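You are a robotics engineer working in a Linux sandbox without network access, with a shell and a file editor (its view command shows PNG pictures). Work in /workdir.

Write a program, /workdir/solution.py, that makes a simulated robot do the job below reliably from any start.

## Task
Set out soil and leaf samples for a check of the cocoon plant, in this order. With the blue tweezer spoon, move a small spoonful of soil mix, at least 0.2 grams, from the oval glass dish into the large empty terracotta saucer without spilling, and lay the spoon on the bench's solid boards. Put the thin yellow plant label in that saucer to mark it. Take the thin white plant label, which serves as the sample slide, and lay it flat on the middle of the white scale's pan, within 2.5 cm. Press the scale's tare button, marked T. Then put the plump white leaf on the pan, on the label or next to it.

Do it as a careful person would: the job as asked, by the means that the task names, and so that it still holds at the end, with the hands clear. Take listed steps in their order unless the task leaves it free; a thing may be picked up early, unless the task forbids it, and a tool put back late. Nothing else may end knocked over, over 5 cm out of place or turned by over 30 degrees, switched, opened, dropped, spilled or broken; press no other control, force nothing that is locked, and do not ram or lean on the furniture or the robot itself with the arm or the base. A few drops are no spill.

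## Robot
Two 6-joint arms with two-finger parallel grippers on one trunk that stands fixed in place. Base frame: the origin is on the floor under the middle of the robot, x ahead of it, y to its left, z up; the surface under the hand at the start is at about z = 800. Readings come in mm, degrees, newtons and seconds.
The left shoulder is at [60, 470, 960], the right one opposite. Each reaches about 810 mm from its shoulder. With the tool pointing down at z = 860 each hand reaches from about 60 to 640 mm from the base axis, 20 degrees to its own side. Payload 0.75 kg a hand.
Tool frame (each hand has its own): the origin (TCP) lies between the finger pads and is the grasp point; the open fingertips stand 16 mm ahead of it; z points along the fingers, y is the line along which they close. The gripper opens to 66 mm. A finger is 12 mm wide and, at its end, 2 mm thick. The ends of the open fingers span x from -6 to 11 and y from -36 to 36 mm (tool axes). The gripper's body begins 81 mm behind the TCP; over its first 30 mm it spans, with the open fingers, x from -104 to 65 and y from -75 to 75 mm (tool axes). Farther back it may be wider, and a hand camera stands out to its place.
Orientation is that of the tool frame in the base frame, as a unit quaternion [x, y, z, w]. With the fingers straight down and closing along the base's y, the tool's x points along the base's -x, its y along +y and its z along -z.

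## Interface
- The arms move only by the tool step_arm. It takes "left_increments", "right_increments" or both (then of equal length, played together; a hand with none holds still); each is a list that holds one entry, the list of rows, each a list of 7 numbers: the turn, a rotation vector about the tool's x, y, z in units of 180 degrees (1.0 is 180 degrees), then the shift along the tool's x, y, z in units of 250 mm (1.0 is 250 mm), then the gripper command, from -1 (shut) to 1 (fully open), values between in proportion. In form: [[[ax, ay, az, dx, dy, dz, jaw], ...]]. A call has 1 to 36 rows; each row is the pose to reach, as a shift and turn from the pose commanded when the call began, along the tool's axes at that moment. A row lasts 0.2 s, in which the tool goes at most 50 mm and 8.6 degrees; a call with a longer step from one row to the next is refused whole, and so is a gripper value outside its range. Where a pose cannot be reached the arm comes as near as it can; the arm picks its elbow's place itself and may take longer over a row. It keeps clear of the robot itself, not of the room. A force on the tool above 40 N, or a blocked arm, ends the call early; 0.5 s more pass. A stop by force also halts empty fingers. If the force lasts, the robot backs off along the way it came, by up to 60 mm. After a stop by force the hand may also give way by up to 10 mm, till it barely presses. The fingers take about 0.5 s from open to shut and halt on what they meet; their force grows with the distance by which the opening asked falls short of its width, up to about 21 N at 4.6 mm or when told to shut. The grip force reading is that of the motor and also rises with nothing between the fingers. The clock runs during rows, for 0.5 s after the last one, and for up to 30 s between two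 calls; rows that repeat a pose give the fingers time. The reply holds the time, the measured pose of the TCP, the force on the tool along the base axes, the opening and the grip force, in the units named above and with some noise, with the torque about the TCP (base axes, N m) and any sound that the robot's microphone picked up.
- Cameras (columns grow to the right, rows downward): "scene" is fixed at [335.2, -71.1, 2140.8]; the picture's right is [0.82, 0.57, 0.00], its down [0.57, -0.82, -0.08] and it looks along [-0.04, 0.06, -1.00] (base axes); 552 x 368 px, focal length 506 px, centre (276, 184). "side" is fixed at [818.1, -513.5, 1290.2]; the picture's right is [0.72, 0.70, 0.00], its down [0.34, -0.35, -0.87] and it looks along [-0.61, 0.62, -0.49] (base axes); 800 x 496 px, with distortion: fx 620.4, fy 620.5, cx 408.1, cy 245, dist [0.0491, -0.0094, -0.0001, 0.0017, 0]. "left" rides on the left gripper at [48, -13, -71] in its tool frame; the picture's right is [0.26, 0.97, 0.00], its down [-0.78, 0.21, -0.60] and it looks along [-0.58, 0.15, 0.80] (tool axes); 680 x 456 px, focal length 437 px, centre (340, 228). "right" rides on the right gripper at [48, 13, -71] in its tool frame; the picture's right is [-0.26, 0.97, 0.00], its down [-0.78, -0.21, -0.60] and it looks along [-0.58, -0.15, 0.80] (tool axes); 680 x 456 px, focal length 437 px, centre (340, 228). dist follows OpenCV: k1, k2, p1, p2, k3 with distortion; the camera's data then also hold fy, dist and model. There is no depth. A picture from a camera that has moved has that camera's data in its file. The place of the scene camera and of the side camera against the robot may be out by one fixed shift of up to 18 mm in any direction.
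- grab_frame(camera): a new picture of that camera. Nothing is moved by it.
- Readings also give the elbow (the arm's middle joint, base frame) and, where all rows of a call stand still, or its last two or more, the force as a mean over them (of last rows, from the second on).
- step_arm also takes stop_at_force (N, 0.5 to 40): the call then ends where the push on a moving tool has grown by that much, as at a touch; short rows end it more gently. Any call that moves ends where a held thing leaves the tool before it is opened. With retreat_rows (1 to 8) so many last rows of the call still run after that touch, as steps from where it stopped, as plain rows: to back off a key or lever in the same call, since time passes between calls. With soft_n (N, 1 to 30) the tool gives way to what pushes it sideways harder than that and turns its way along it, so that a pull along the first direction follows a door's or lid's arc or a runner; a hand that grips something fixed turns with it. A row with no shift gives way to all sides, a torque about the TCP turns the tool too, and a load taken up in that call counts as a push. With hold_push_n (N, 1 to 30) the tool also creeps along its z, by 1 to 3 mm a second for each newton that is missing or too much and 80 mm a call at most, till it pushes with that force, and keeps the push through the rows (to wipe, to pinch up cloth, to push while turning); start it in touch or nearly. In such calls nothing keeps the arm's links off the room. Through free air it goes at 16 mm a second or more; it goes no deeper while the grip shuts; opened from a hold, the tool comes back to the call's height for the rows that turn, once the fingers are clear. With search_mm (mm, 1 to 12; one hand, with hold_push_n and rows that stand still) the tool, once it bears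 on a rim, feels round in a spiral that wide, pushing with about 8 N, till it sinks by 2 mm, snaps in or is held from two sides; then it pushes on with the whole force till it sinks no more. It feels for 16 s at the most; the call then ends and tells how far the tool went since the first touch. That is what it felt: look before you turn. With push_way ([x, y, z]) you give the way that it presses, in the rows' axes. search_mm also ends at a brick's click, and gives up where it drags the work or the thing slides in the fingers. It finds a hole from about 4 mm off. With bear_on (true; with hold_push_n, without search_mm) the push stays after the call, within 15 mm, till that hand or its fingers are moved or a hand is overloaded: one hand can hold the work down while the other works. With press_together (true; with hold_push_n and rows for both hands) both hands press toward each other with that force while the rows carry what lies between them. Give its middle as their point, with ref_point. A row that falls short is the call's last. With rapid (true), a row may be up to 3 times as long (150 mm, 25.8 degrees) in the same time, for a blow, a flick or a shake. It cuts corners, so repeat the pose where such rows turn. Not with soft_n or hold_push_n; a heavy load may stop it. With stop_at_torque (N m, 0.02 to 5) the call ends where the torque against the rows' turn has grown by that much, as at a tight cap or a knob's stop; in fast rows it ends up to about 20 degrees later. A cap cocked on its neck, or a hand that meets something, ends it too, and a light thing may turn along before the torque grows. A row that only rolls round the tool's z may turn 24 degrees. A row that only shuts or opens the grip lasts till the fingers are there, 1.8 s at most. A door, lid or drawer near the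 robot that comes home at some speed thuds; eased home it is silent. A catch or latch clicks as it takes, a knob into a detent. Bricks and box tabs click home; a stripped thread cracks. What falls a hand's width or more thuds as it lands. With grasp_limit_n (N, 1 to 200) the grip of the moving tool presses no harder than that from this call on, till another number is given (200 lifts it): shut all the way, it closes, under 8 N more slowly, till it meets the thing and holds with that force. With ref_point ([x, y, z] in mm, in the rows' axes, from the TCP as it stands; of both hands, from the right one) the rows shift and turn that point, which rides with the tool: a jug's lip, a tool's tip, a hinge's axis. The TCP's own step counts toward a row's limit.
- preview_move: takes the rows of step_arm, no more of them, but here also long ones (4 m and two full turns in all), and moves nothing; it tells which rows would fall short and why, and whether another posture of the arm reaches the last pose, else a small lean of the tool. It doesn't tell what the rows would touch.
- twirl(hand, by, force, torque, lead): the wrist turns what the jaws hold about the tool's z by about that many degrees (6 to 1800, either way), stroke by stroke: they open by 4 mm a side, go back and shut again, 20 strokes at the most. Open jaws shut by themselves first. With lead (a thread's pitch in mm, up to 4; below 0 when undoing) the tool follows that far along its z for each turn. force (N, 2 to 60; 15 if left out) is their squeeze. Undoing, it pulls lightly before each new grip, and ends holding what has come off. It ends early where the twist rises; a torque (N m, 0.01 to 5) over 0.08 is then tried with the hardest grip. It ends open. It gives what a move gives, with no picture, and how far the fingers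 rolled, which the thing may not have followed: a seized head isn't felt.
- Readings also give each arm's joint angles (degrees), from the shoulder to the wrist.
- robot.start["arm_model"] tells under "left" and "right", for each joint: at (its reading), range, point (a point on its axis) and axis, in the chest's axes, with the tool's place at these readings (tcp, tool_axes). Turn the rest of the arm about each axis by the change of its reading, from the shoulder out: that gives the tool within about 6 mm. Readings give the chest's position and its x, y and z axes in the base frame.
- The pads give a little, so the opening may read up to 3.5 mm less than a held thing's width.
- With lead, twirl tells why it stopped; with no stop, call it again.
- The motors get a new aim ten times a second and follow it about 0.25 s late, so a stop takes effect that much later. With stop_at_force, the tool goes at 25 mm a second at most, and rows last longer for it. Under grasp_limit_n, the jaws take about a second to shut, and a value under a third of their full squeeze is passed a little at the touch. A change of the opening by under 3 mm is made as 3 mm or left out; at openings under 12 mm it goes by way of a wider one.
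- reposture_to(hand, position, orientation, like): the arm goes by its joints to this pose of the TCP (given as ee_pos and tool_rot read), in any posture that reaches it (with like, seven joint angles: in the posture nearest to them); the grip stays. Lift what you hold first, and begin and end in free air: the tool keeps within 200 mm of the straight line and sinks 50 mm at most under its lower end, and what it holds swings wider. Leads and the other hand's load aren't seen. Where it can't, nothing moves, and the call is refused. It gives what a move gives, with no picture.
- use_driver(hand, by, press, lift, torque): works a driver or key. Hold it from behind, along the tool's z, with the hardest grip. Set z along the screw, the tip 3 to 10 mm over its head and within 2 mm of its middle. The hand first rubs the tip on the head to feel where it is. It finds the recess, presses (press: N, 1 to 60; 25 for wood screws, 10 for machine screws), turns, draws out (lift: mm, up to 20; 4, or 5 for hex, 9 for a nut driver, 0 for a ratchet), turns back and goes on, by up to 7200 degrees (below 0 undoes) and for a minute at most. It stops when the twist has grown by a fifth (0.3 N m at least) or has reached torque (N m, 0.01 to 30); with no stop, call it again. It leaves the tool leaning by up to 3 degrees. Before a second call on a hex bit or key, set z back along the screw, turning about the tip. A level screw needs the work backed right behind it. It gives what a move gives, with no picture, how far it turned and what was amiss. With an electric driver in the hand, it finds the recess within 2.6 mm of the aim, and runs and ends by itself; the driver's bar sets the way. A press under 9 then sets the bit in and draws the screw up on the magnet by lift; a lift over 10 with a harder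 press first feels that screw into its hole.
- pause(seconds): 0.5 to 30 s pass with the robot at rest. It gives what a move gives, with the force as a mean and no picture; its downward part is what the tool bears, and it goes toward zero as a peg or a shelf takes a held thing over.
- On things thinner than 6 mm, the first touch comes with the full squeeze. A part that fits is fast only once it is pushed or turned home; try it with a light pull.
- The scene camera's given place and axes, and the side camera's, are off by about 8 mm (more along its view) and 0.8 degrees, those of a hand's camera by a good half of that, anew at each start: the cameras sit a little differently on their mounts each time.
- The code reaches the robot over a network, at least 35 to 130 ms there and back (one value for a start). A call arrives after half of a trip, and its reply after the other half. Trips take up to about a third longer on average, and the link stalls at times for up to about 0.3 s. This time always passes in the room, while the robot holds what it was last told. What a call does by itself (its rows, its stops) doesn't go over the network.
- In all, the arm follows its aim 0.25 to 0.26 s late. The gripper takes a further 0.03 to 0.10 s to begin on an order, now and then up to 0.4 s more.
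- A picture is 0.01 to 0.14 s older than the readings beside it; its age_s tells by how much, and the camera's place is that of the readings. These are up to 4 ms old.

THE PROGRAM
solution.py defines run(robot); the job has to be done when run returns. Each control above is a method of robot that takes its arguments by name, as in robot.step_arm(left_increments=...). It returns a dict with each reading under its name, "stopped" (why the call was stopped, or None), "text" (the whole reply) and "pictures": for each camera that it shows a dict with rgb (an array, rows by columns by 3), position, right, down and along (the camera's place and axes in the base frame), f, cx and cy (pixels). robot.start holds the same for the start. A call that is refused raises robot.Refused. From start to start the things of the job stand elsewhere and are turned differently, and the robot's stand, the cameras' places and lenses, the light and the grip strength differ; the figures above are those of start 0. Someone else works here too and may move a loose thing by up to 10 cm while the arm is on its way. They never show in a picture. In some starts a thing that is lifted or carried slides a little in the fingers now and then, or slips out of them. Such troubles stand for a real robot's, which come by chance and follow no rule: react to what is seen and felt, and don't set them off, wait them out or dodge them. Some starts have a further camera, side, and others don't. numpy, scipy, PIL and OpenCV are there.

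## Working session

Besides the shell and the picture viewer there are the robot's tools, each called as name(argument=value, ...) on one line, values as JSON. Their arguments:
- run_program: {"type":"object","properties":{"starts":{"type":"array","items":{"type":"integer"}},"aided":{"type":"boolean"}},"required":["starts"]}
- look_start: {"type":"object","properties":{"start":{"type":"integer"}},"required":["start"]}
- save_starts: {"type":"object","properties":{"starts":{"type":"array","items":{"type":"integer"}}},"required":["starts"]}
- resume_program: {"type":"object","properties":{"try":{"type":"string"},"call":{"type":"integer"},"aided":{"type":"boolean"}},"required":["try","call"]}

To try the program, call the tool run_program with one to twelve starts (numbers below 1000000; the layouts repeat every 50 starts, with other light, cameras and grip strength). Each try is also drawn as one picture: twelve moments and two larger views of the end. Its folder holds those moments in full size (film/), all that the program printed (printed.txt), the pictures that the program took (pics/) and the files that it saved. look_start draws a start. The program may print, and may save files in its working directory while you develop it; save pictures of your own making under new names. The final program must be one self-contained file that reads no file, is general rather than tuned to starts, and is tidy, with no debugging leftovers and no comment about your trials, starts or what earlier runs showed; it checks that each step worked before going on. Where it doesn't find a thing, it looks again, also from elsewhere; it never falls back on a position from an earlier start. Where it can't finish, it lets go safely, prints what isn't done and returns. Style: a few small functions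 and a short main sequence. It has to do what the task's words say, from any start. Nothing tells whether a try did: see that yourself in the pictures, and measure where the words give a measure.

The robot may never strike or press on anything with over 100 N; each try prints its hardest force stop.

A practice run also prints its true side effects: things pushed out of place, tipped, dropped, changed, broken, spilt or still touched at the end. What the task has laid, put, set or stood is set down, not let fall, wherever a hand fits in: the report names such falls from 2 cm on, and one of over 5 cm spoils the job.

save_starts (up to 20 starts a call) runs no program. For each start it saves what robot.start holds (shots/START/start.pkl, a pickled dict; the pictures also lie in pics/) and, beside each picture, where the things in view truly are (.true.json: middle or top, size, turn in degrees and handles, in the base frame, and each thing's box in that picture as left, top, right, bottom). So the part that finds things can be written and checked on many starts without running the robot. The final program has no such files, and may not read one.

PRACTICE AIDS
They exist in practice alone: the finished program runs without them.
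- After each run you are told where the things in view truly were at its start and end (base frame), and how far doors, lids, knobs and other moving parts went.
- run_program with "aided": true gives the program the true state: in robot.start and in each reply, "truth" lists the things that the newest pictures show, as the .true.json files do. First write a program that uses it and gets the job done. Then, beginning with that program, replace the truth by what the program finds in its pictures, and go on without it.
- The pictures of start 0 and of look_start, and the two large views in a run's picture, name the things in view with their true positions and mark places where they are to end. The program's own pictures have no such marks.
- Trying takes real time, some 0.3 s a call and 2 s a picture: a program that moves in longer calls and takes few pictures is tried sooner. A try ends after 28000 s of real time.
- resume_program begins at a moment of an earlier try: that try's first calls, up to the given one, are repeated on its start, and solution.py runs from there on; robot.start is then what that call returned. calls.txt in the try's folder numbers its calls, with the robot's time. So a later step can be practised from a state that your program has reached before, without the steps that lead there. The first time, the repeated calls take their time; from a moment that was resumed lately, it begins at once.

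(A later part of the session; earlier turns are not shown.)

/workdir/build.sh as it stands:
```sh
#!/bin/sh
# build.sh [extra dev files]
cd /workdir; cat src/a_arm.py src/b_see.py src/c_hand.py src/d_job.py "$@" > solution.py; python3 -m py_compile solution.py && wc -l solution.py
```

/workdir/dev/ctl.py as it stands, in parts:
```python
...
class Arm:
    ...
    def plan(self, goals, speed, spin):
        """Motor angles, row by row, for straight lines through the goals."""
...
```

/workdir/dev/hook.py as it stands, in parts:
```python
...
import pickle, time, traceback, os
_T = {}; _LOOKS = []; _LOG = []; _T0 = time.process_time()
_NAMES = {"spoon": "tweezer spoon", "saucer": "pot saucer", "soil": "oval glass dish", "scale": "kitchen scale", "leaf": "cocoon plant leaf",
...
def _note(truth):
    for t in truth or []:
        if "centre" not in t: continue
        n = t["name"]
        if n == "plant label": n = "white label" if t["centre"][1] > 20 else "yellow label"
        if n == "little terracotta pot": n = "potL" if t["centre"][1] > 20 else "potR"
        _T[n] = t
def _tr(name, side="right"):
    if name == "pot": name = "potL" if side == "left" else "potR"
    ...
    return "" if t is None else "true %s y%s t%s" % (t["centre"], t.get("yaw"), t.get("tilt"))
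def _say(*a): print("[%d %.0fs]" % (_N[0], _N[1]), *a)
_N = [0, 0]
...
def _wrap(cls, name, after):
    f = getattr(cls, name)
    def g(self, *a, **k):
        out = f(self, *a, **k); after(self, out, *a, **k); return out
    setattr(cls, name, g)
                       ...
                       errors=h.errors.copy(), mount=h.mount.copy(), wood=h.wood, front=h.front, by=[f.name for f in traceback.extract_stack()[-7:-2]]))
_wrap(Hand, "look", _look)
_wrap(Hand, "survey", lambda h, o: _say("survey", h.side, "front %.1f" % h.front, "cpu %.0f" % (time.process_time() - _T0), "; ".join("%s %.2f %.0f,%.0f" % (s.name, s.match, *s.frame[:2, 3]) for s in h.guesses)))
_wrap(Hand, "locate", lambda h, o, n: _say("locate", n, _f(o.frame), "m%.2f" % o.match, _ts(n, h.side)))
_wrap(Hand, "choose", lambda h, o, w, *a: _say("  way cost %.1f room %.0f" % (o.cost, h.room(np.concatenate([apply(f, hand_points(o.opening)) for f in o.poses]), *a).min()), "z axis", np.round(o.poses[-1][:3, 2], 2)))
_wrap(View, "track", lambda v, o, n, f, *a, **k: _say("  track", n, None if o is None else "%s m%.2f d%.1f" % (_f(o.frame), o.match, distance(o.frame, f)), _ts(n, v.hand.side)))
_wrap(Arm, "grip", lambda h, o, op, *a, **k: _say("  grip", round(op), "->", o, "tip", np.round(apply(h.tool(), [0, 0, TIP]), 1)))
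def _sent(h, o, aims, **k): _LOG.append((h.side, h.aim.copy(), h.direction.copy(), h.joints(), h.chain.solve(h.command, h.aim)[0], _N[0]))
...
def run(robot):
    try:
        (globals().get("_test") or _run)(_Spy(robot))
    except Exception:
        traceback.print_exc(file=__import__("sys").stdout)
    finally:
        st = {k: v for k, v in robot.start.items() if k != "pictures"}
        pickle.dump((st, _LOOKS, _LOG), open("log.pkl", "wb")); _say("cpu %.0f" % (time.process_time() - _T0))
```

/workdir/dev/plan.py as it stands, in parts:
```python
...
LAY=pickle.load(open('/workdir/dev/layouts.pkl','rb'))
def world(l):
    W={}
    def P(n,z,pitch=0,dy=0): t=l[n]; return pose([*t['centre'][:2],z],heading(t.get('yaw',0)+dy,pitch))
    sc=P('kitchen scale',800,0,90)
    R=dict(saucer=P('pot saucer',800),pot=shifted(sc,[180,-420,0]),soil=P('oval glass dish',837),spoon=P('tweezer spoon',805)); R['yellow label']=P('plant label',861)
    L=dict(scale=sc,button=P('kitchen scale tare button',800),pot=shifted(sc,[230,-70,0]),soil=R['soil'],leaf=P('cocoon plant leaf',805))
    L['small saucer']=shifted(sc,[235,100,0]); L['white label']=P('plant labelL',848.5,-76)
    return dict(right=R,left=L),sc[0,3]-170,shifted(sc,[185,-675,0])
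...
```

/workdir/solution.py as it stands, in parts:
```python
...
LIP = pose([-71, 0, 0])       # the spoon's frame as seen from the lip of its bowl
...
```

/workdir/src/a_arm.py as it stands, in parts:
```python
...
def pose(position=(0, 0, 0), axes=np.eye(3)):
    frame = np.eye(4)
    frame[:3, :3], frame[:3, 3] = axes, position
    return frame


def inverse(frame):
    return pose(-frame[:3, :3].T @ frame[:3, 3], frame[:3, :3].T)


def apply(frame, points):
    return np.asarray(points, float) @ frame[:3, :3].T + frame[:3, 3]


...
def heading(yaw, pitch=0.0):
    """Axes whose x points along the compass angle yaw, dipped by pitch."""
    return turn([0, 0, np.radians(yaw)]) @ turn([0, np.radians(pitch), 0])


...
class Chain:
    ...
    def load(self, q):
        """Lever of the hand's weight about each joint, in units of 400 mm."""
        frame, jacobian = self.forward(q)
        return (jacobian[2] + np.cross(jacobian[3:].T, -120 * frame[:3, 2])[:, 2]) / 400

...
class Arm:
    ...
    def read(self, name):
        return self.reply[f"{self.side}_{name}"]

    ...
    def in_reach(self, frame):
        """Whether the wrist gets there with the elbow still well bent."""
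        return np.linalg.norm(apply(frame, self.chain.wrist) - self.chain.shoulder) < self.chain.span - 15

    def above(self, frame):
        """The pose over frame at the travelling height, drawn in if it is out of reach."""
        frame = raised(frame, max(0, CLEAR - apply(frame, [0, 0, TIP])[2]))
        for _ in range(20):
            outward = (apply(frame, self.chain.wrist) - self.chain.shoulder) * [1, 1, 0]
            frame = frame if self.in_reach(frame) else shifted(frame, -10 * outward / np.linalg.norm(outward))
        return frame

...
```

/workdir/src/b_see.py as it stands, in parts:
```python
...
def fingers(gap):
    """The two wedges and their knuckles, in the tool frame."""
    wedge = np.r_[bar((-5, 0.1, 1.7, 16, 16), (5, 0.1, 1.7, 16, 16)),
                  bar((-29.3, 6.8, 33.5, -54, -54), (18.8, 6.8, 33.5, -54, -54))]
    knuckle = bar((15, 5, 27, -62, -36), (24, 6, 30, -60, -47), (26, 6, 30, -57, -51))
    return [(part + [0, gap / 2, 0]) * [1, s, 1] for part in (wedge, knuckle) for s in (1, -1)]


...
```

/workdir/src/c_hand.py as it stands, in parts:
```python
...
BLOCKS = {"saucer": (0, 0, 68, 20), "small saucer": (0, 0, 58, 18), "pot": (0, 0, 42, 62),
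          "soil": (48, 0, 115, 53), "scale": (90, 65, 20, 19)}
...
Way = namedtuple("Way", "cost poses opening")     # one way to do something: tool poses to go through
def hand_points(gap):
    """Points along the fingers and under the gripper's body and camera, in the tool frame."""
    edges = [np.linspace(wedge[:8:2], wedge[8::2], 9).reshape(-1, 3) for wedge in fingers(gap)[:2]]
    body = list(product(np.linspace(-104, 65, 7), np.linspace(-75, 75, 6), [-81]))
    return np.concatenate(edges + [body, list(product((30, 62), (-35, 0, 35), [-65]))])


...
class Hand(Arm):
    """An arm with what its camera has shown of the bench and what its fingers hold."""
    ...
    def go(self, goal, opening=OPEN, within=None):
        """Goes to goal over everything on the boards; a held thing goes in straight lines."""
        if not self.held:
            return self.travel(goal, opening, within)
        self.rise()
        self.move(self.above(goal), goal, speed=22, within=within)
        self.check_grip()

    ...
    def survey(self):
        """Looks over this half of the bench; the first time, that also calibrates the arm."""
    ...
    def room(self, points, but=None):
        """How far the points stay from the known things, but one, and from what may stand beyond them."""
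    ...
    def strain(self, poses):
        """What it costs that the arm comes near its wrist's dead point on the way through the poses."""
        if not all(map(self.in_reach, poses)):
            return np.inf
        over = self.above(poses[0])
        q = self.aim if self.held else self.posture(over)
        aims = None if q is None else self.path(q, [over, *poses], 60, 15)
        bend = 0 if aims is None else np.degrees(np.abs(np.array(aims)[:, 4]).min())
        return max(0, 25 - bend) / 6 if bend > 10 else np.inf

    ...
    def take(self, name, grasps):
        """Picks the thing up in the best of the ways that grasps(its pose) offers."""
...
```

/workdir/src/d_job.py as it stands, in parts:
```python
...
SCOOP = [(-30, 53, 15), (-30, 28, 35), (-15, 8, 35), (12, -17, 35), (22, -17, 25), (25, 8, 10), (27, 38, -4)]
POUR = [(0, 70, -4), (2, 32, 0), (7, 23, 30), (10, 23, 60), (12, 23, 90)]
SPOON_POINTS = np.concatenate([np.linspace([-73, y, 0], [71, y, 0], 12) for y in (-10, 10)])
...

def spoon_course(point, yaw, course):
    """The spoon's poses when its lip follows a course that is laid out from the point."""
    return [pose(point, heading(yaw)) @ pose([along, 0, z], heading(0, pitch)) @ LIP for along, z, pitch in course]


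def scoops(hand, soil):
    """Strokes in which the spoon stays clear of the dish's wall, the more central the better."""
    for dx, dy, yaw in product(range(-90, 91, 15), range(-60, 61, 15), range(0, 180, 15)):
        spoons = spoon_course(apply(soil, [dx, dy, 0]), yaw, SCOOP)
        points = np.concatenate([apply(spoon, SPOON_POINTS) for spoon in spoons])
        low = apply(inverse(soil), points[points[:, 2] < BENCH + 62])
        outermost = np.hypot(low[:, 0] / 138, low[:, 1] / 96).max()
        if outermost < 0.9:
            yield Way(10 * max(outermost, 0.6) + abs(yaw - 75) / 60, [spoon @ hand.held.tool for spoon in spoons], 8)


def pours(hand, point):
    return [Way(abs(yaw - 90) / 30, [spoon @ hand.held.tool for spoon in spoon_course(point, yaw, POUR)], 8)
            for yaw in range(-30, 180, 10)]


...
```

View /workdir/view/a.png

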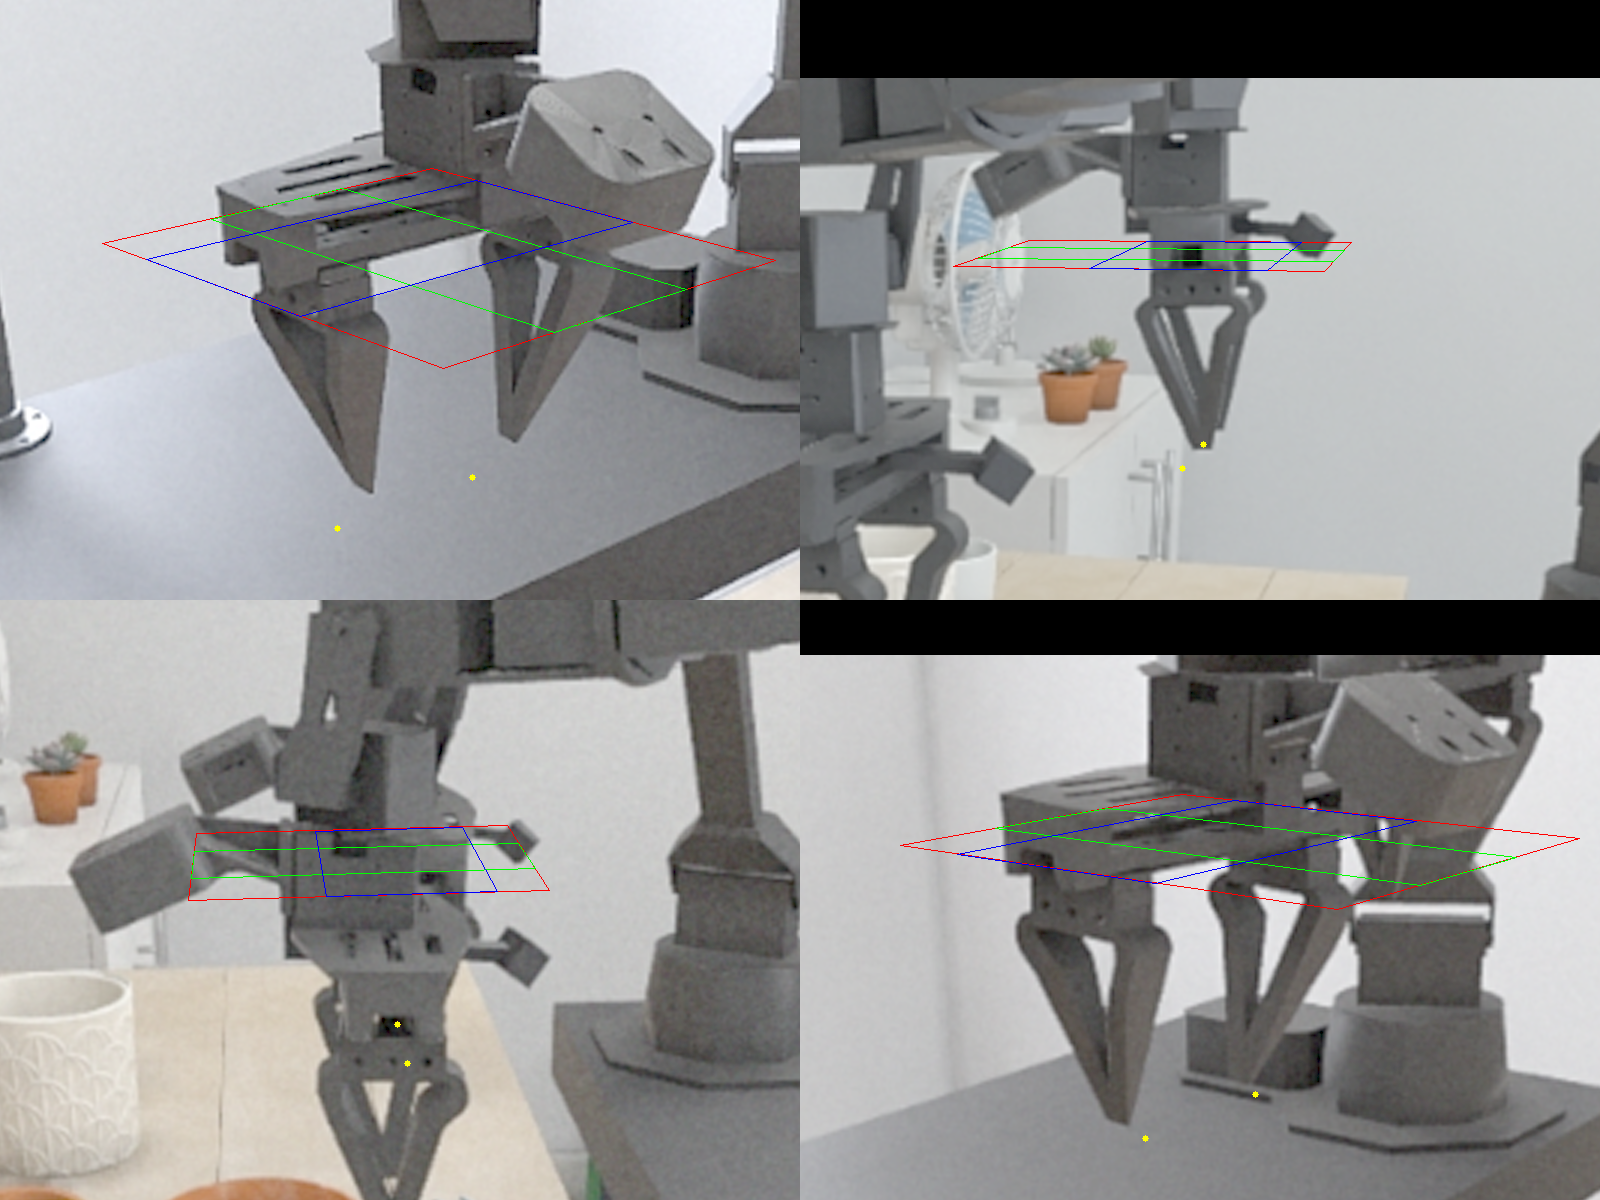

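```bash
cd /workdir && cat > tools/sub.py <<'E'
def sub(path, a, b, n=1):
    path={'A':'/workdir/src/a_arm.py','B':'/workdir/src/b_see.py','C':'/workdir/src/c_hand.py','D':'/workdir/src/d_job.py','H':'/workdir/dev/hook.py','P':'/workdir/dev/plan.py'}.get(path,path)
    s=open(path).read(); assert s.count(a)>=1, (path,a); s=s.replace(a,b) if n==0 else s.replace(a,b,n); open(path,'w').write(s)
E
cat > tools/planall.sh <<'E'
cd /workdir; (python3 dev/plan.py $(seq 0 24) > /tmp/p1.txt 2>&1 &  python3 dev/plan.py $(seq 25 49) > /tmp/p2.txt 2>&1; wait); cat /tmp/p1.txt /tmp/p2.txt | tr -d '\n' | sed -E 's/([0-9]s)([0-9]+ )/\1\n\2/g' | sed -e 's/All done.   //' -e "s/'//g" -e 's/move_soil/ms/g' -e 's/mark_saucer/mk/' -e 's/ | rows.*//' -e 's/ spoon [0-9]* saucer -14 slide 0 tare -1//' | cut -c1-200 > /tmp/p.txt
E
python3 - <<'E'
exec(open('/workdir/tools/sub.py').read())
sub('C','''    """Points along the fingers and under the gripper's body and camera, in the tool frame."""
    edges = [np.linspace(wedge[:8:2], wedge[8::2], 9).reshape(-1, 3) for wedge in fingers(gap)[:2]]
    body = list(product(np.linspace(-104, 65, 7), np.linspace(-75, 75, 6), [-81]))
    return np.concatenate(edges + [body, list(product((30, 62), (-35, 0, 35), [-65]))])
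''','''    """Points along the fingers and under their rack and the housings on both sides of it, in the tool frame."""
    edges = [np.linspace(wedge[:8:2], wedge[8::2], 9).reshape(-1, 3) for wedge in fingers(gap)[:2]]
    rack = list(product((-28, 28), np.linspace(-75, 75, 7), [-72]))
    housings = [(x, y, z) for x, z in ((-112, -115), (-100, -90), (-65, -100), (48, -64), (65, -80)) for y in (-28, 0, 28)]
    return np.concatenate(edges + [rack, housings])
''')
sub('D','''    return [Way(abs(yaw - 90) / 30, [spoon @ hand.held.tool for spoon in spoon_course(point, yaw, POUR)], 8)
            for yaw in range(-30, 180, 10)]
''','''    """The spoon is tipped upright; where things stand close, it rises a little for the last of that."""
    for yaw, rise in product(range(-30, 180, 10), (0, 8, 16)):
        spoons = spoon_course(point, yaw, POUR + [(12, 23 + rise, 90)])
        yield Way(abs(yaw - 90) / 30 + rise / 5, [spoon @ hand.held.tool for spoon in spoons], 8)
''')
sub('D',"(10, 23, 60), (12, 23, 90)]","(10, 23, 60)]")
sub('D',"range(-90, 91, 15), range(-60, 61, 15), range(0, 180, 15)","range(-105, 91, 15), range(-60, 61, 10), range(0, 180, 15)")
E
sh tools/planall.sh; cat /tmp/p.txt | awk '{print}' | sed -E 's/ 0\.[0-9]//g'
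```

```text
0  cream 33(ms, 327) q5 25(ms, 215) q4 99 soil -13 leaf 1 | ways 6.1 29.2 1.4
1  cream 22(ms, 371) q5 26(ms, 290) q4 89 soil -9 leaf 1 | ways 6.0
2  cream 20(ms, 341) q5 25(ms, 289) q4 99 soil -9 leaf 1 | ways 6.1 7.0
3  cream 57(ms, 456) q5 16(ms, 213) q4 89 soil -9 leaf 1 | ways 5.1 6.0 2.3
4  cream 26(ms, 329) q5 25(ms, 278) q4 99 soil -9 leaf 1 | ways 6.1 1.6 1.8
5  cream 50(ms, 357) q5 13(add_leaf, 1150) q4 101 soil -9 leaf 1 | ways 6.0 5.8 6.4 1.9
6  cream 61(ms, 340) q5 25(ms, 289) q4 81 soil -9 leaf 1 | ways 6.0 1.1
7  cream 50(ms, 354) q5 26(ms, 303) q4 89 soil -9 leaf -0 | ways 6.0 5.8 7.4
8  cream 40(ms, 451) q5 16(ms, 210) q4 80 soil -9 leaf 0 | ways 5.1 6.0 6.6
9  cream 50(ms, 338) q5 25(ms, 240) q4 101 soil -9 leaf 1 | ways 6.0 5.9 1.8
10  cream 38(ms, 337) q5 26(ms, 285) q4 89 soil -9 leaf 1 | ways 6.0
11  cream 56(ms, 333) q5 26(ms, 282) q4 89 soil -9 leaf 1 | ways 6.0
12  cream 33(ms, 348) q5 25(ms, 297) q4 99 soil -13 leaf 1 | ways 6.1 29.2
13  cream 50(ms, 356) q5 26(ms, 305) q4 89 soil -9 leaf 0 | ways 6.0 5.8 6.9
14  cream 50(ms, 346) q5 26(ms, 295) q4 89 soil -9 leaf 1 | ways 6.0 5.8 2.8 1.6
15  cream 61(ms, 358) q5 25(ms, 306) q4 81 soil -9 leaf 1 | ways 6.0
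16  cream 50(ms, 362) q5 24(add_leaf, 1176) q4 84 soil -9 leaf -4 | ways 6.0 5.8 26.1 1.3
17  cream 33(ms, 348) q5 22(add_leaf, 1161) q4 82 soil -13 leaf 0 | ways 6.0 29.2 5.4
18  cream 33(ms, 346) q5 25(ms, 295) q4 82 soil -13 leaf 1 | ways 6.0 29.2
19  cream 30(ms, 339) q5 25(ms, 287) q4 85 soil -21 leaf 1 | ways 6.0 59.1
20  cream 35(ms, 347) q5 26(ms, 296) q4 89 soil -9 leaf 1 | ways 6.0 1.8
21  cream 33(ms, 334) q5 24(ms, 220) q4 87 soil -13 leaf 1 | ways 6.7 29.2
22  cream 28(ms, 348) q5 28(mk, 629) q4 92 soil -9 leaf 1 | ways 6.0 1.4
23  cream 35(ms, 345) q5 29(ms, 294) q4 74 soil -9 leaf 0 | ways 6.0 4.9
24  cream 25(ms, 328) q5 11(ms, 196) q4 137 soil -9 leaf 1 | ways 2.3 6.0 8.2 2.5
25 ms: the right arm has no way to get there cream 96(ms, 73) q5 27(mk, 452) q4 92 soil 30 leaf 1 | ways 1.1
26  cream 64(ms, 67) q5 19(ms, 330) q4 102 soil -9 leaf 1 | ways 6.0 8.5
27  cream 50(ms, 348) q5 26(ms, 297) q4 89 soil -9 leaf 1 | ways 6.0 5.8
28  cream 37(ms, 354) q5 25(ms, 302) q4 80 soil -9 leaf 1 | ways 6.0 1.5
29  cream 61(ms, 352) q5 25(ms, 301) q4 81 soil -9 leaf 0 | ways 6.0 5.3
30  cream 33(ms, 446) q5 21(ms, 210) q4 99 soil -13 leaf -0 | ways 4.3 6.1 29.2 6.5 1.0
31  cream 21(ms, 332) q5 22(ms, 219) q4 102 soil -11 leaf 0 | ways 6.0 31.1 4.8
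32  cream 3(ms, 445) q5 23(ms, 207) q4 92 soil -32 leaf 1 | ways 3.9 8.2 105.8
33  cream 33(ms, 337) q5 23(add_leaf, 1166) q4 99 soil -13 leaf 0 | ways 6.2 29.2 6.1 1.4
34  cream 54(ms, 337) q5 28(ms, 285) q4 82 soil -9 leaf 1 | ways 6.0
35  cream 61(ms, 351) q5 25(ms, 299) q4 81 soil -9 leaf 1 | ways 6.0
36  cream 41(ms, 341) q5 26(ms, 290) q4 89 soil -9 leaf 0 | ways 6.0 7.2
37  cream 32(ms, 354) q5 21(add_leaf, 1164) q4 92 soil -32 leaf 1 | ways 8.2 96.7 4.9
38  cream 33(ms, 335) q5 25(ms, 283) q4 99 soil -13 leaf 0 | ways 6.1 29.2 3.7
39  cream 50(ms, 343) q5 24(ms, 292) q4 89 soil -9 leaf 0 | ways 6.1 5.9 2.6
40  cream 50(ms, 334) q5 17(add_leaf, 1121) q4 102 soil -9 leaf 1 | ways 6.0 5.9 3.4 1.1
41  cream 49(ms, 349) q5 26(ms, 298) q4 89 soil -9 leaf 1 | ways 6.0 2.3
42  cream 50(ms, 335) q5 25(ms, 283) q4 89 soil -9 leaf 1 | ways 6.1 5.9 1.5
43  cream 50(ms, 347) q5 25(mk, 622) q4 80 soil -9 leaf 1 | ways 6.0
44  cream 50(ms, 341) q5 26(ms, 290) q4 89 soil -9 leaf 1 | ways 6.0 5.9 5.0
45  cream 61(ms, 354) q5 24(ms, 303) q4 87 soil -9 leaf 0 | ways 6.2 3.6
46  cream 36(ms, 353) q5 26(ms, 302) q4 89 soil -9 leaf 1 | ways 6.0
47  cream 33(ms, 338) q5 18(add_leaf, 1092) q4 82 soil -13 leaf 1 | ways 6.0 29.2 2.9 1.2
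48  cream 50(ms, 350) q5 26(ms, 298) q4 89 soil -9 leaf 1 | ways 6.0 5.9 1.0 1.8
49  cream 37(ms, 340) q5 28(ms, 289) q4 82 soil -9 leaf 1 | ways 6.0
```

```bash
cd /workdir && cat > /tmp/p3.py <<'E'
import sys; args=sys.argv[1:]; __name__='x'
exec(open('/workdir/dev/plan.py').read())
for i in map(int,args):
    st=pickle.load(open(f'/workdir/shots/{i}/start.pkl','rb'))
    W,FRONT,CREAM=world(LAY[i]); STAT={}; ROWS=[0]; WAYS=[]
    h=Hand(types.SimpleNamespace(start=st),'right',[],[]); h.survey(); 
    h.known['spoon']=pose(h.known['spoon'][:3,3],heading(100)); h.take('spoon',spoon_grasps)
    print(i,'front',FRONT,{k:f[:2,3] for k,f in h.known.items() if k in('saucer','soil','pot')},'shoulder',h.chain.shoulder)
    h.go(h.above(spoon_course(h.known['soil'][:3,3]-[40,40,0],75,SCOOP)[-1]@h.held.tool))
    K=dict(h.known)
    for yaw in range(-30,180,15):
        P=[s@h.held.tool for s in spoon_course(apply(K['saucer'],[0,0,5]),yaw,POUR+[(12,23,90)])]
        pts=[apply(f,hand_points(8)) for f in P]; o=''
        for nm in('soil','pot'):
            *half,ro,hh=BLOCKS[nm]
            o+=' %s '%nm+' '.join('%3.0f'%np.maximum(np.linalg.norm(np.maximum(np.abs(apply(inverse(K[nm]),p)[:,:2])-half,0),axis=1)-ro,p[:,2]-800-hh).min() for p in pts[1:])
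        o+=' cream '+' '.join('%3.0f'%np.maximum(np.linalg.norm(p[:,:2]-CREAM[:2,3],axis=1)-60,p[:,2]-917).min() for p in pts[1:])
        o+=' all %3.0f'%h.room(np.concatenate(pts),'saucer').min()
        print('  %4d'%yaw,o,'strain %.1f'%h.strain(P),[int(h.in_reach(p)) for p in P])
E
python3 /tmp/p3.py 0 19 32
```

```text
0 front 220.0 {'soil': array([410.,  45.]), 'pot': array([ 570., -130.]), 'saucer': array([ 430., -160.])} shoulder [  59.9 -470.   960.3]
   -30  soil  15  40  64  87 pot 124  97  65  41 cream 239 154  82  49 all -16 strain 0.9 [1, 1, 1, 1, 1]
   -15  soil  28  48  64  68 pot 135 115  65  13 cream 227 155 106  85 all   3 strain inf [1, 1, 1, 1, 0]
     0  soil  35  60  64  62 pot 143 115  72  13 cream 214 160 125  97 all  13 strain inf [1, 1, 1, 1, 0]
    15  soil  70  69  62  50 pot 147 115  72  13 cream 190 152 125 121 all  13 strain inf [1, 1, 1, 1, 0]
    30  soil  77  75  61  24 pot 140 115  69  13 cream 159 137 134 139 all  13 strain inf [1, 1, 1, 1, 0]
    45  soil 107  83  62  22 pot 131 109  65  19 cream 130 128 131 162 all  19 strain inf [1, 1, 1, 1, 0]
    60  soil 128  95  65  22 pot 120  89  65  41 cream 104 107 136 187 all  22 strain inf [1, 1, 1, 1, 0]
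    75  soil 128 101  67  22 pot 119  87  65  50 cream  71  95 146 209 all  22 strain inf [1, 1, 1, 1, 0]
    90  soil 135 117  70  22 pot  95  75  65  59 cream  54  95 154 211 all   3 strain inf [1, 1, 1, 1, 0]
   105  soil 128 107  67  22 pot  66  69  72  81 cream  41  81 156 214 all -11 strain 0.0 [1, 1, 1, 1, 1]
   120  soil 128  95  65  22 pot  61  62  72  95 cream  39  84 162 215 all -31 strain 0.0 [1, 1, 1, 1, 1]
   135  soil 119  83  62  22 pot  31  49  70 101 cream  37  81 158 214 all -22 strain 0.0 [1, 1, 1, 1, 1]
   150  soil  91  76  61  22 pot  18  39  71 104 cream  53  88 154 212 all -11 strain 0.0 [1, 1, 1, 1, 1]
   165  soil  70  69  62  42 pot   6  36  75 106 cream  62  93 152 210 all  -7 strain inf [0, 0, 1, 1, 1]
19 front 270.0 {'soil': array([419.,   6.]), 'pot': array([ 620., -180.]), 'saucer': array([ 481., -232.])} shoulder [  60.  -470.1  959.9]
   -30  soil  19  62  87 113 pot 122  89  65  44 cream 222 135  61  27 all -38 strain inf [1, 1, 1, 1, 0]
   -15  soil  35  71  88 112 pot 134 110  67  26 cream 211 135  84  66 all   2 strain inf [1, 1, 1, 1, 0]
     0  soil  52  83  88  81 pot 144 115  72  13 cream 198 140 106  76 all   3 strain inf [1, 1, 1, 1, 0]
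    15  soil  76  88  81  68 pot 152 115  74  13 cream 178 137 106  99 all  13 strain inf [1, 1, 1, 1, 0]
    30  soil 106  96  79  60 pot 150 115  73  13 cream 147 121 113 117 all  13 strain inf [1, 1, 1, 1, 0]
    45  soil 134  96  79  33 pot 142 115  71  13 cream 117 111 113 140 all  13 strain inf [1, 1, 1, 1, 0]
    60  soil 147 113  81  22 pot 131 105  65  36 cream  92  92 116 165 all  22 strain inf [1, 1, 1, 1, 0]
    75  soil 158 124  81  22 pot 119  87  65  46 cream  59  77 126 190 all  22 strain inf [1, 1, 1, 1, 0]
    90  soil 166 124  88  22 pot 115  87  67  59 cream  37  76 135 192 all   2 strain inf [1, 1, 1, 1, 0]
   105  soil 162 124  84  22 pot  86  76  72  69 cream  27  64 137 194 all -30 strain 0.0 [1, 1, 1, 1, 1]
   120  soil 153 124  81  22 pot  61  69  75  93 cream  19  64 142 196 all -32 strain 0.0 [1, 1, 1, 1, 1]
   135  soil 141 108  79  22 pot  53  60  73 103 cream  17  62 140 196 all -42 strain 0.0 [1, 1, 1, 1, 1]
   150  soil 128  96  79  24 pot  26  47  74 107 cream  35  67 136 194 all -31 strain inf [0, 0, 1, 1, 1]
   165  soil 108  96  81  61 pot  12  40  77 110 cream  41  75 136 192 all -29 strain inf [0, 0, 1, 1, 1]
32 front 270.0 {'soil': array([460.,  45.]), 'pot': array([ 620., -130.]), 'saucer': array([ 490., -192.])} shoulder [  59.9 -470.1  960. ]
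   -30  soil  24  62  88 112 pot 119  87  65  44 cream 209 122  49  18 all -39 strain inf [1, 1, 1, 1, 0]
   -15  soil  35  71  89  98 pot 126 100  65  38 cream 197 122  73  53 all  -6 strain inf [1, 1, 1, 1, 0]
     0  soil  57  85  85  68 pot 137 115  66  13 cream 185 127  93  64 all   1 strain inf [1, 1, 1, 1, 0]
    15  soil  75  88  81  68 pot 145 115  72  13 cream 166 124  93  87 all  13 strain inf [1, 1, 1, 1, 0]
    30  soil 106  96  80  55 pot 147 115  72  13 cream 135 108 101 105 all  13 strain inf [1, 1, 1, 1, 0]
    45  soil 134  96  80  22 pot 140 115  69  13 cream 105  97  99 128 all  13 strain inf [1, 1, 1, 1, 0]
    60  soil 147 111  81  22 pot 131 108  65  23 cream  79  79 103 154 all  22 strain inf [1, 1, 1, 1, 0]
    75  soil 159 124  81  22 pot 119  87  65  42 cream  47  64 113 176 all  19 strain inf [1, 1, 1, 1, 0]
    90  soil 167 124  88  22 pot 119  86  65  53 cream  23  62 122 179 all  -7 strain inf [1, 1, 1, 1, 0]
   105  soil 159 124  82  22 pot  93  75  66  59 cream  14  51 123 181 all -32 strain inf [1, 1, 1, 1, 0]
   120  soil 149 120  81  22 pot  63  69  73  83 cream   6  51 129 183 all -41 strain 0.0 [1, 1, 1, 1, 1]
   135  soil 137  98  80  22 pot  61  62  72  97 cream   4  49 127 182 all -48 strain inf [0, 1, 1, 1, 1]
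   150  soil 124  96  80  26 pot  27  48  71 102 cream  22  55 122 180 all -41 strain inf [0, 0, 1, 1, 1]
   165  soil  93  90  81  64 pot  18  39  72 105 cream  29  61 123 178 all -32 strain inf [0, 0, 1, 1, 1]
```

```bash
cd /workdir && python3 - <<'E'
exec(open('/workdir/tools/sub.py').read())
sub('D','''    """The spoon is tipped upright; where things stand close, it rises a little for the last of that."""
    for yaw, rise in product(range(-30, 180, 10), (0, 8, 16)):
        spoons = spoon_course(point, yaw, POUR + [(12, 23 + rise, 90)])
        yield Way(abs(yaw - 90) / 30 + rise / 5, [spoon @ hand.held.tool for spoon in spoons], 8)
''','''    for yaw, swing in product(range(0, 140, 10), range(0, 91, 15)):
        spoons = spoon_course(point, yaw, POUR, swing)
        yield Way(abs(yaw - 75) / 30 + abs(swing - 45) / 60, [spoon @ hand.held.tool for spoon in spoons], 8)
''')
sub('D',"(10, 23, 60)]","(10, 23, 60), (12, 23, 90)]")
sub('D','''def spoon_course(point, yaw, course):
    """The spoon's poses when its lip follows a course that is laid out from the point."""
    return [pose(point, heading(yaw)) @ pose([along, 0, z], heading(0, pitch)) @ LIP for along, z, pitch in course]
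''','''def spoon_course(point, yaw, course, swing=0):
    """The spoon's poses when its lip follows a course laid out from the point, swinging round as it tips upright."""
    return [pose(point, heading(yaw)) @ pose([along, 0, z], heading(swing * pitch / 90, pitch)) @ LIP
            for along, z, pitch in course]
''')
sub('D','''    for dx, dy, yaw in product(range(-105, 91, 15), range(-60, 61, 10), range(0, 180, 15)):
        spoons = spoon_course(apply(soil, [dx, dy, 0]), yaw, SCOOP)
''','''    for dx, dy, yaw, flatter in product(range(-105, 106, 15), range(-60, 61, 10), range(0, 180, 15), (0, 5, 10)):
        spoons = spoon_course(apply(soil, [dx, dy, 0]), yaw, np.minimum(SCOOP, [99, 99, 35 - flatter]))
''')
sub('D','''            yield Way(10 * max(outermost, 0.6) + abs(yaw - 75) / 60, [spoon @ hand.held.tool for spoon in spoons], 8)
''','''            cost = 10 * max(outermost, 0.6) + abs(yaw - 75) / 60 + flatter / 3
            yield Way(cost, [spoon @ hand.held.tool for spoon in spoons], 8)
''')
E
sh tools/planall.sh; cat /tmp/p.txt | sed -E 's/ 0\.[0-9]//g'; tail -1 /tmp/p2.txt
```

```text
0  cream 62(ms, 63) q5 25(ms, 215) q4 99 soil -9 leaf 1 | ways 6.1 1.4
1  cream 32(ms, 370) q5 26(ms, 290) q4 89 soil -9 leaf 1 | ways 6.0
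2  cream 37(ms, 366) q5 25(ms, 289) q4 99 soil -9 leaf 1 | ways 6.1
3  cream 64(ms, 71) q5 16(ms, 213) q4 89 soil -9 leaf 1 | ways 5.1 6.0
4  cream 43(ms, 354) q5 25(ms, 278) q4 99 soil -9 leaf 1 | ways 6.1 1.8
5  cream 64(ms, 66) q5 13(add_leaf, 1155) q4 101 soil -9 leaf 1 | ways 6.0 6.4 1.9
6  cream 73(ms, 71) q5 25(ms, 289) q4 81 soil -9 leaf 1 | ways 6.0 1.1
7  cream 64(ms, 75) q5 26(ms, 303) q4 89 soil -9 leaf -0 | ways 6.0 7.4
8  cream 71(ms, 476) q5 16(ms, 210) q4 80 soil -9 leaf 0 | ways 5.1 6.0 6.6
9  cream 64(ms, 72) q5 25(ms, 240) q4 101 soil -9 leaf 1 | ways 6.0 1.8
10  cream 49(ms, 362) q5 26(ms, 285) q4 89 soil -9 leaf 1 | ways 6.0
11  cream 64(ms, 67) q5 26(ms, 282) q4 89 soil -9 leaf 1 | ways 6.0
12  cream 62(ms, 70) q5 25(ms, 297) q4 99 soil -9 leaf 1 | ways 6.1
13  cream 64(ms, 68) q5 26(ms, 305) q4 89 soil -9 leaf 0 | ways 6.0 6.9
14  cream 64(ms, 71) q5 26(ms, 295) q4 89 soil -9 leaf 1 | ways 6.0 2.8 1.6
15  cream 73(ms, 69) q5 25(ms, 306) q4 81 soil -9 leaf 1 | ways 6.0
16  cream 78(ms, 384) q5 24(add_leaf, 1180) q4 84 soil -9 leaf -4 | ways 6.0 26.1 1.3
17  cream 78(ms, 370) q5 22(add_leaf, 1164) q4 82 soil -9 leaf 0 | ways 6.0 5.4
18  cream 78(ms, 370) q5 25(ms, 295) q4 82 soil -9 leaf 1 | ways 6.0
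19  cream 64(ms, 364) q5 25(ms, 287) q4 85 soil -9 leaf 1 | ways 6.0
20  cream 43(ms, 372) q5 26(ms, 296) q4 89 soil -9 leaf 1 | ways 6.0 1.8
21  cream 78(ms, 357) q5 24(ms, 220) q4 87 soil -9 leaf 1 | ways 6.7
22  cream 54(ms, 374) q5 28(mk, 633) q4 92 soil -9 leaf 1 | ways 6.0 1.4
23  cream 49(ms, 370) q5 29(ms, 294) q4 74 soil -9 leaf 0 | ways 6.0 4.9
24  cream 56(ms, 353) q5 11(ms, 196) q4 137 soil -9 leaf 1 | ways 2.3 6.0 2.5
25  cream 63(ms, 361) q5 27(mk, 599) q4 92 soil -9 leaf 1 | ways 10.6 1.1
26  cream 64(ms, 67) q5 22(ms, 217) q4 102 soil -9 leaf 1 | ways 6.0
27  cream 64(ms, 69) q5 26(ms, 297) q4 89 soil -9 leaf 1 | ways 6.0
28  cream 49(ms, 379) q5 25(ms, 302) q4 80 soil -9 leaf 1 | ways 6.0 1.5
29  cream 73(ms, 69) q5 25(ms, 301) q4 81 soil -9 leaf 0 | ways 6.0 5.3
30  cream 62(ms, 70) q5 21(ms, 210) q4 99 soil -9 leaf -0 | ways 4.3 6.1 6.5 1.0
31  cream 51(ms, 356) q5 22(ms, 219) q4 102 soil -9 leaf 0 | ways 6.0 4.8
32  cream 50(ms, 468) q5 23(ms, 207) q4 92 soil -9 leaf 1 | ways 3.9 8.2
33  cream 62(ms, 67) q5 23(add_leaf, 1168) q4 99 soil -9 leaf 0 | ways 6.2 6.1 1.4
34  cream 85(ms, 361) q5 28(ms, 285) q4 82 soil -9 leaf 1 | ways 6.0
35  cream 73(ms, 71) q5 25(ms, 299) q4 81 soil -9 leaf 1 | ways 6.0
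36  cream 64(ms, 66) q5 26(ms, 290) q4 89 soil -9 leaf 0 | ways 6.0 7.2
37  cream 63(ms, 376) q5 21(add_leaf, 1168) q4 92 soil -9 leaf 1 | ways 8.2 4.9
38  cream 62(ms, 66) q5 25(ms, 283) q4 99 soil -9 leaf 0 | ways 6.1 3.7
39  cream 63(ms, 366) q5 24(ms, 292) q4 89 soil -9 leaf 0 | ways 6.1 2.6
40  cream 64(ms, 72) q5 17(add_leaf, 1126) q4 102 soil -9 leaf 1 | ways 6.0 3.4 1.1
41  cream 64(ms, 71) q5 26(ms, 298) q4 89 soil -9 leaf 1 | ways 6.0
42  cream 63(ms, 359) q5 25(ms, 283) q4 89 soil -9 leaf 1 | ways 6.1 1.5
43  cream 67(ms, 370) q5 25(mk, 626) q4 80 soil -9 leaf 1 | ways 6.0
44  cream 64(ms, 67) q5 26(ms, 290) q4 89 soil -9 leaf 1 | ways 6.0 5.0
45  cream 73(ms, 72) q5 24(ms, 303) q4 87 soil -9 leaf 0 | ways 6.2 3.6
46  cream 48(ms, 378) q5 26(ms, 302) q4 89 soil -9 leaf 1 | ways 6.0
47  cream 78(ms, 360) q5 18(add_leaf, 1095) q4 82 soil -9 leaf 1 | ways 6.0 2.9 1.2
48  cream 64(ms, 71) q5 26(ms, 298) q4 89 soil -9 leaf 1 | ways 6.0 1.0 1.8
49  cream 67(ms, 365) q5 28(ms, 289) q4 82 soil -9 leaf 1 | ways 6.0
    cream 67('move_soil', 365) q5 28('move_soil', 289) q4 82 soil -9 spoon 92 saucer -14 slide 0 tare -1 leaf 1 | ways 0.0 6.0 0.2 0.2 0.3 0.8 0.0 0.0 0.0 0.6 0.3 | rows 1192 6s
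```

```bash
cd /workdir && python3 - <<'E'
exec(open('/workdir/tools/sub.py').read())
sub('C',"return max(0, 25 - bend) / 6 if bend > 10 else np.inf","return max(0, 25 - bend) / 4 if bend > 14 else np.inf")
sub('H','''def _say(*a): print("[%d %.0fs]" % (_N[0], _N[1]), *a)''','''_OUT = open("dev.txt", "w")
def _say(*a): print("[%d %.0fs]" % (_N[0], _N[1]), *a, file=_OUT, flush=True)
def print(*a, file=None, **k):
    import builtins
    builtins.print(*a, file=file, **k)
    if file is None: _say("PRINT", *a)''')
sub('H','''        _T[n] = t
''','''        if n in _T and np.linalg.norm(np.subtract(_T[n]["centre"], t["centre"])) > 4 and "prong" not in n:
            _say("    ~", n, _T[n]["centre"], "->", t["centre"], t.get("yaw"), t.get("tilt"), "HELD" if any(h.held for h in _H) else "")
        _T[n] = t
''')
sub('H','''_T = {};''','''_H = []; _T = {};''')
sub('H','''_wrap(Hand, "look", _look)''','''_wrap(Hand, "look", _look)
_wrap(Hand, "__init__", lambda h, *a: _H.append(h))
_mp = marks_on_pan
def marks_on_pan(h):
    o = _mp(h); cv2.imwrite("marks_%03d.png" % _N[0], np.uint8(np.clip(o * 400, 0, 255))); w = np.argwhere(o > 0.5)[:, ::-1] / 2 - 62
    _say("  marks >.5", len(w), np.round(w.mean(0)) if len(w) else "", ">.08", int((o > .08).sum())); return o''')
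sub('H','''traceback.print_exc(file=__import__("sys").stdout)''','''print(traceback.format_exc())''')
E
./build.sh dev/hook.py
```

```text
1213 solution.py
```

run_program(starts=[0,1], aided=true)

```text
start 0: the program ran to its end; ended at 708 s after 373 calls; force stops 0; side effects: label doesn't lie flat; picture: runs/018_start0/film.png
truly, at the start (base frame, mm): tweezer spoon middle [270.0, -167.0, 805.0], turned 85.0 degrees; oval glass dish middle [410.0, 45.0, 826.0], turned 0.0 degrees; pot saucer middle [430.0, -160.0, 810.0], turned -90.0 degrees; potting bench top [460.0, 0.0, 800.0], turned -90.0 degrees; plant label middle [570.0, -130.0, 861.0], turned 0.0 degrees; plant label middle [576.0, 220.0, 848.0], turned 0.0 degrees; kitchen scale pan top [408.0, 290.0, 818.0], turned -90.0 degrees; kitchen scale tare button middle [304.0, 235.0, 819.0], slid to -0.0 (shut 0.0, open 2.0); cocoon plant leaf middle [535.0, 279.0, 805.0], turned -129.0 degrees; sprung prong of the tweezer spoon middle [261.0, -194.0, 805.0], turned to -0.0 degrees (shut 0.0, open 15.0); kitchen scale middle [390.0, 290.0, 809.0], turned -90.0 degrees; little terracotta pot middle [570.0, -130.0, 830.0], turned -90.0 degrees; shrivelled leaf middle [543.0, -232.0, 803.0], turned -55.0 degrees; tool drawer middle [416.0, 0.0, 705.0], slid to 0.0 (shut 0.0, open 320.0); little terracotta pot middle [620.0, 220.0, 830.0], turned -90.0 degrees; cream glazed pot middle [575.0, -385.0, 858.0], turned -90.0 degrees
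truly, at the end (base frame, mm): tweezer spoon middle [263.0, -209.0, 805.0], turned 85.0 degrees; oval glass dish middle [410.0, 45.0, 826.0], turned 0.0 degrees; pot saucer middle [430.0, -160.0, 810.0], turned -90.0 degrees; potting bench top [460.0, 0.0, 800.0], turned -90.0 degrees; plant label middle [570.0, -130.0, 861.0], turned 0.0 degrees; plant label middle [576.0, 220.0, 848.0], turned 0.0 degrees; kitchen scale pan top [408.0, 290.0, 818.0], turned -90.0 degrees; kitchen scale tare button middle [304.0, 235.0, 819.0], slid to -0.0 (shut 0.0, open 2.0); cocoon plant leaf middle [535.0, 279.0, 805.0], turned -129.0 degrees; kitchen scale middle [390.0, 290.0, 809.0], turned -90.0 degrees; sprung prong of the tweezer spoon middle [253.0, -236.0, 805.0], turned to -0.0 degrees (shut 0.0, open 15.0); cream glazed pot middle [575.0, -385.0, 858.0], turned -90.0 degrees; lid middle [600.0, 555.0, 894.0], turned -90.0 degrees; shrivelled leaf middle [543.0, -232.0, 803.0], turned -55.0 degrees; pebble cup middle [575.0, -545.0, 838.0], turned -90.0 degrees; cloth drawer middle [417.0, -533.0, 705.0], slid to 0.0 (shut 0.0, open 320.0)
truly, parts that move: kitchen scale tare button slides from 0 (shut) to 2 (open) mm: -0 at the start, -0 to -0 on the way, -0 at the end; sprung prong of the tweezer spoon turns from 0 (shut) to 15 (open) degrees: -0 at the start, -0 to 2.8 on the way, -0 at the end; tool drawer slides from 0 (shut) to 320 (open) mm: 0 at the start, 0 to 0 on the way, 0 at the end; cloth drawer slides from 0 (shut) to 320 (open) mm: 0 at the start, 0 to 0 on the way, 0 at the end; label drawer slides from 0 (shut) to 320 (open) mm: 0 at the start, 0 to 0 on the way, 0 at the end
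move_soil: the soil was not found
move_soil: the soil was not found
move_soil: the soil was not found
move_soil: the soil was not found
Not done: soil into the saucer, spoon onto the boards, yellow label into the saucer, white label onto the pan, tare, leaf onto the pan

start 1: the program ran to its end; ended at 709 s after 319 calls; force stops 0; side effects: label doesn't lie flat; picture: runs/018_start1/film.png
truly, at the start (base frame, mm): tweezer spoon middle [269.0, -293.0, 805.0], turned 88.0 degrees; oval glass dish middle [410.0, -5.0, 826.0], turned 0.0 degrees; pot saucer middle [418.0, -315.0, 810.0], turned -179.0 degrees; potting bench top [460.0, -50.0, 800.0], turned -90.0 degrees; plant label middle [570.0, -180.0, 861.0], turned 0.0 degrees; plant label middle [576.0, 170.0, 848.0], turned 0.0 degrees; kitchen scale pan top [408.0, 240.0, 818.0], turned -90.0 degrees; kitchen scale tare button middle [304.0, 185.0, 819.0], slid to -0.0 (shut 0.0, open 2.0); cocoon plant leaf middle [540.0, 227.0, 805.0], turned -112.0 degrees; kitchen scale middle [390.0, 240.0, 809.0], turned -90.0 degrees; sprung prong of the tweezer spoon middle [261.0, -321.0, 805.0], turned to -0.0 degrees (shut 0.0, open 15.0); little terracotta pot middle [620.0, 170.0, 830.0], turned -90.0 degrees; little terracotta pot middle [570.0, -180.0, 830.0], turned -90.0 degrees; fertiliser saucer middle [625.0, 340.0, 809.0], turned -90.0 degrees; shrivelled leaf middle [543.0, -282.0, 803.0], turned -55.0 degrees; tool drawer middle [416.0, -50.0, 705.0], slid to 0.0 (shut 0.0, open 320.0)
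truly, at the end (base frame, mm): tweezer spoon middle [268.0, -292.0, 805.0], turned 85.0 degrees; oval glass dish middle [410.0, -5.0, 826.0], turned 0.0 degrees; pot saucer middle [418.0, -315.0, 810.0], turned -179.0 degrees; potting bench top [460.0, -50.0, 800.0], turned -90.0 degrees; plant label middle [570.0, -180.0, 861.0], turned 0.0 degrees; plant label middle [576.0, 170.0, 848.0], turned 0.0 degrees; kitchen scale pan top [408.0, 240.0, 818.0], turned -90.0 degrees; kitchen scale tare button middle [304.0, 185.0, 819.0], slid to -0.0 (shut 0.0, open 2.0); cocoon plant leaf middle [540.0, 227.0, 805.0], turned -112.0 degrees; sprung prong of the tweezer spoon middle [259.0, -319.0, 805.0], turned to -0.0 degrees (shut 0.0, open 15.0); kitchen scale middle [390.0, 240.0, 809.0], turned -90.0 degrees; cream glazed pot middle [575.0, -435.0, 858.0], turned -90.0 degrees; lid middle [600.0, 505.0, 894.0], turned -90.0 degrees; shrivelled leaf middle [543.0, -282.0, 803.0], turned -55.0 degrees; fertiliser jar middle [600.0, 505.0, 849.0], turned -90.0 degrees; little terracotta pot middle [570.0, -180.0, 830.0], turned -90.0 degrees
truly, parts that move: kitchen scale tare button slides from 0 (shut) to 2 (open) mm: -0 at the start, -0 to -0 on the way, -0 at the end; sprung prong of the tweezer spoon turns from 0 (shut) to 15 (open) degrees: -0 at the start, -0 to -0 on the way, -0 at the end; tool drawer slides from 0 (shut) to 320 (open) mm: 0 at the start, 0 to 0 on the way, 0 at the end; cloth drawer slides from 0 (shut) to 320 (open) mm: 0 at the start, 0 to 0 on the way, 0 at the end; label drawer slides from 0 (shut) to 320 (open) mm: 0 at the start, 0 to 0 on the way, 0 at the end
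move_soil: the soil is not where it was seen
move_soil: the soil was not found
move_soil: the soil is not where it was seen
move_soil: the soil is not where it was seen
Not done: soil into the saucer, spoon onto the boards, yellow label into the saucer, white label onto the pan, tare, leaf onto the pan
```

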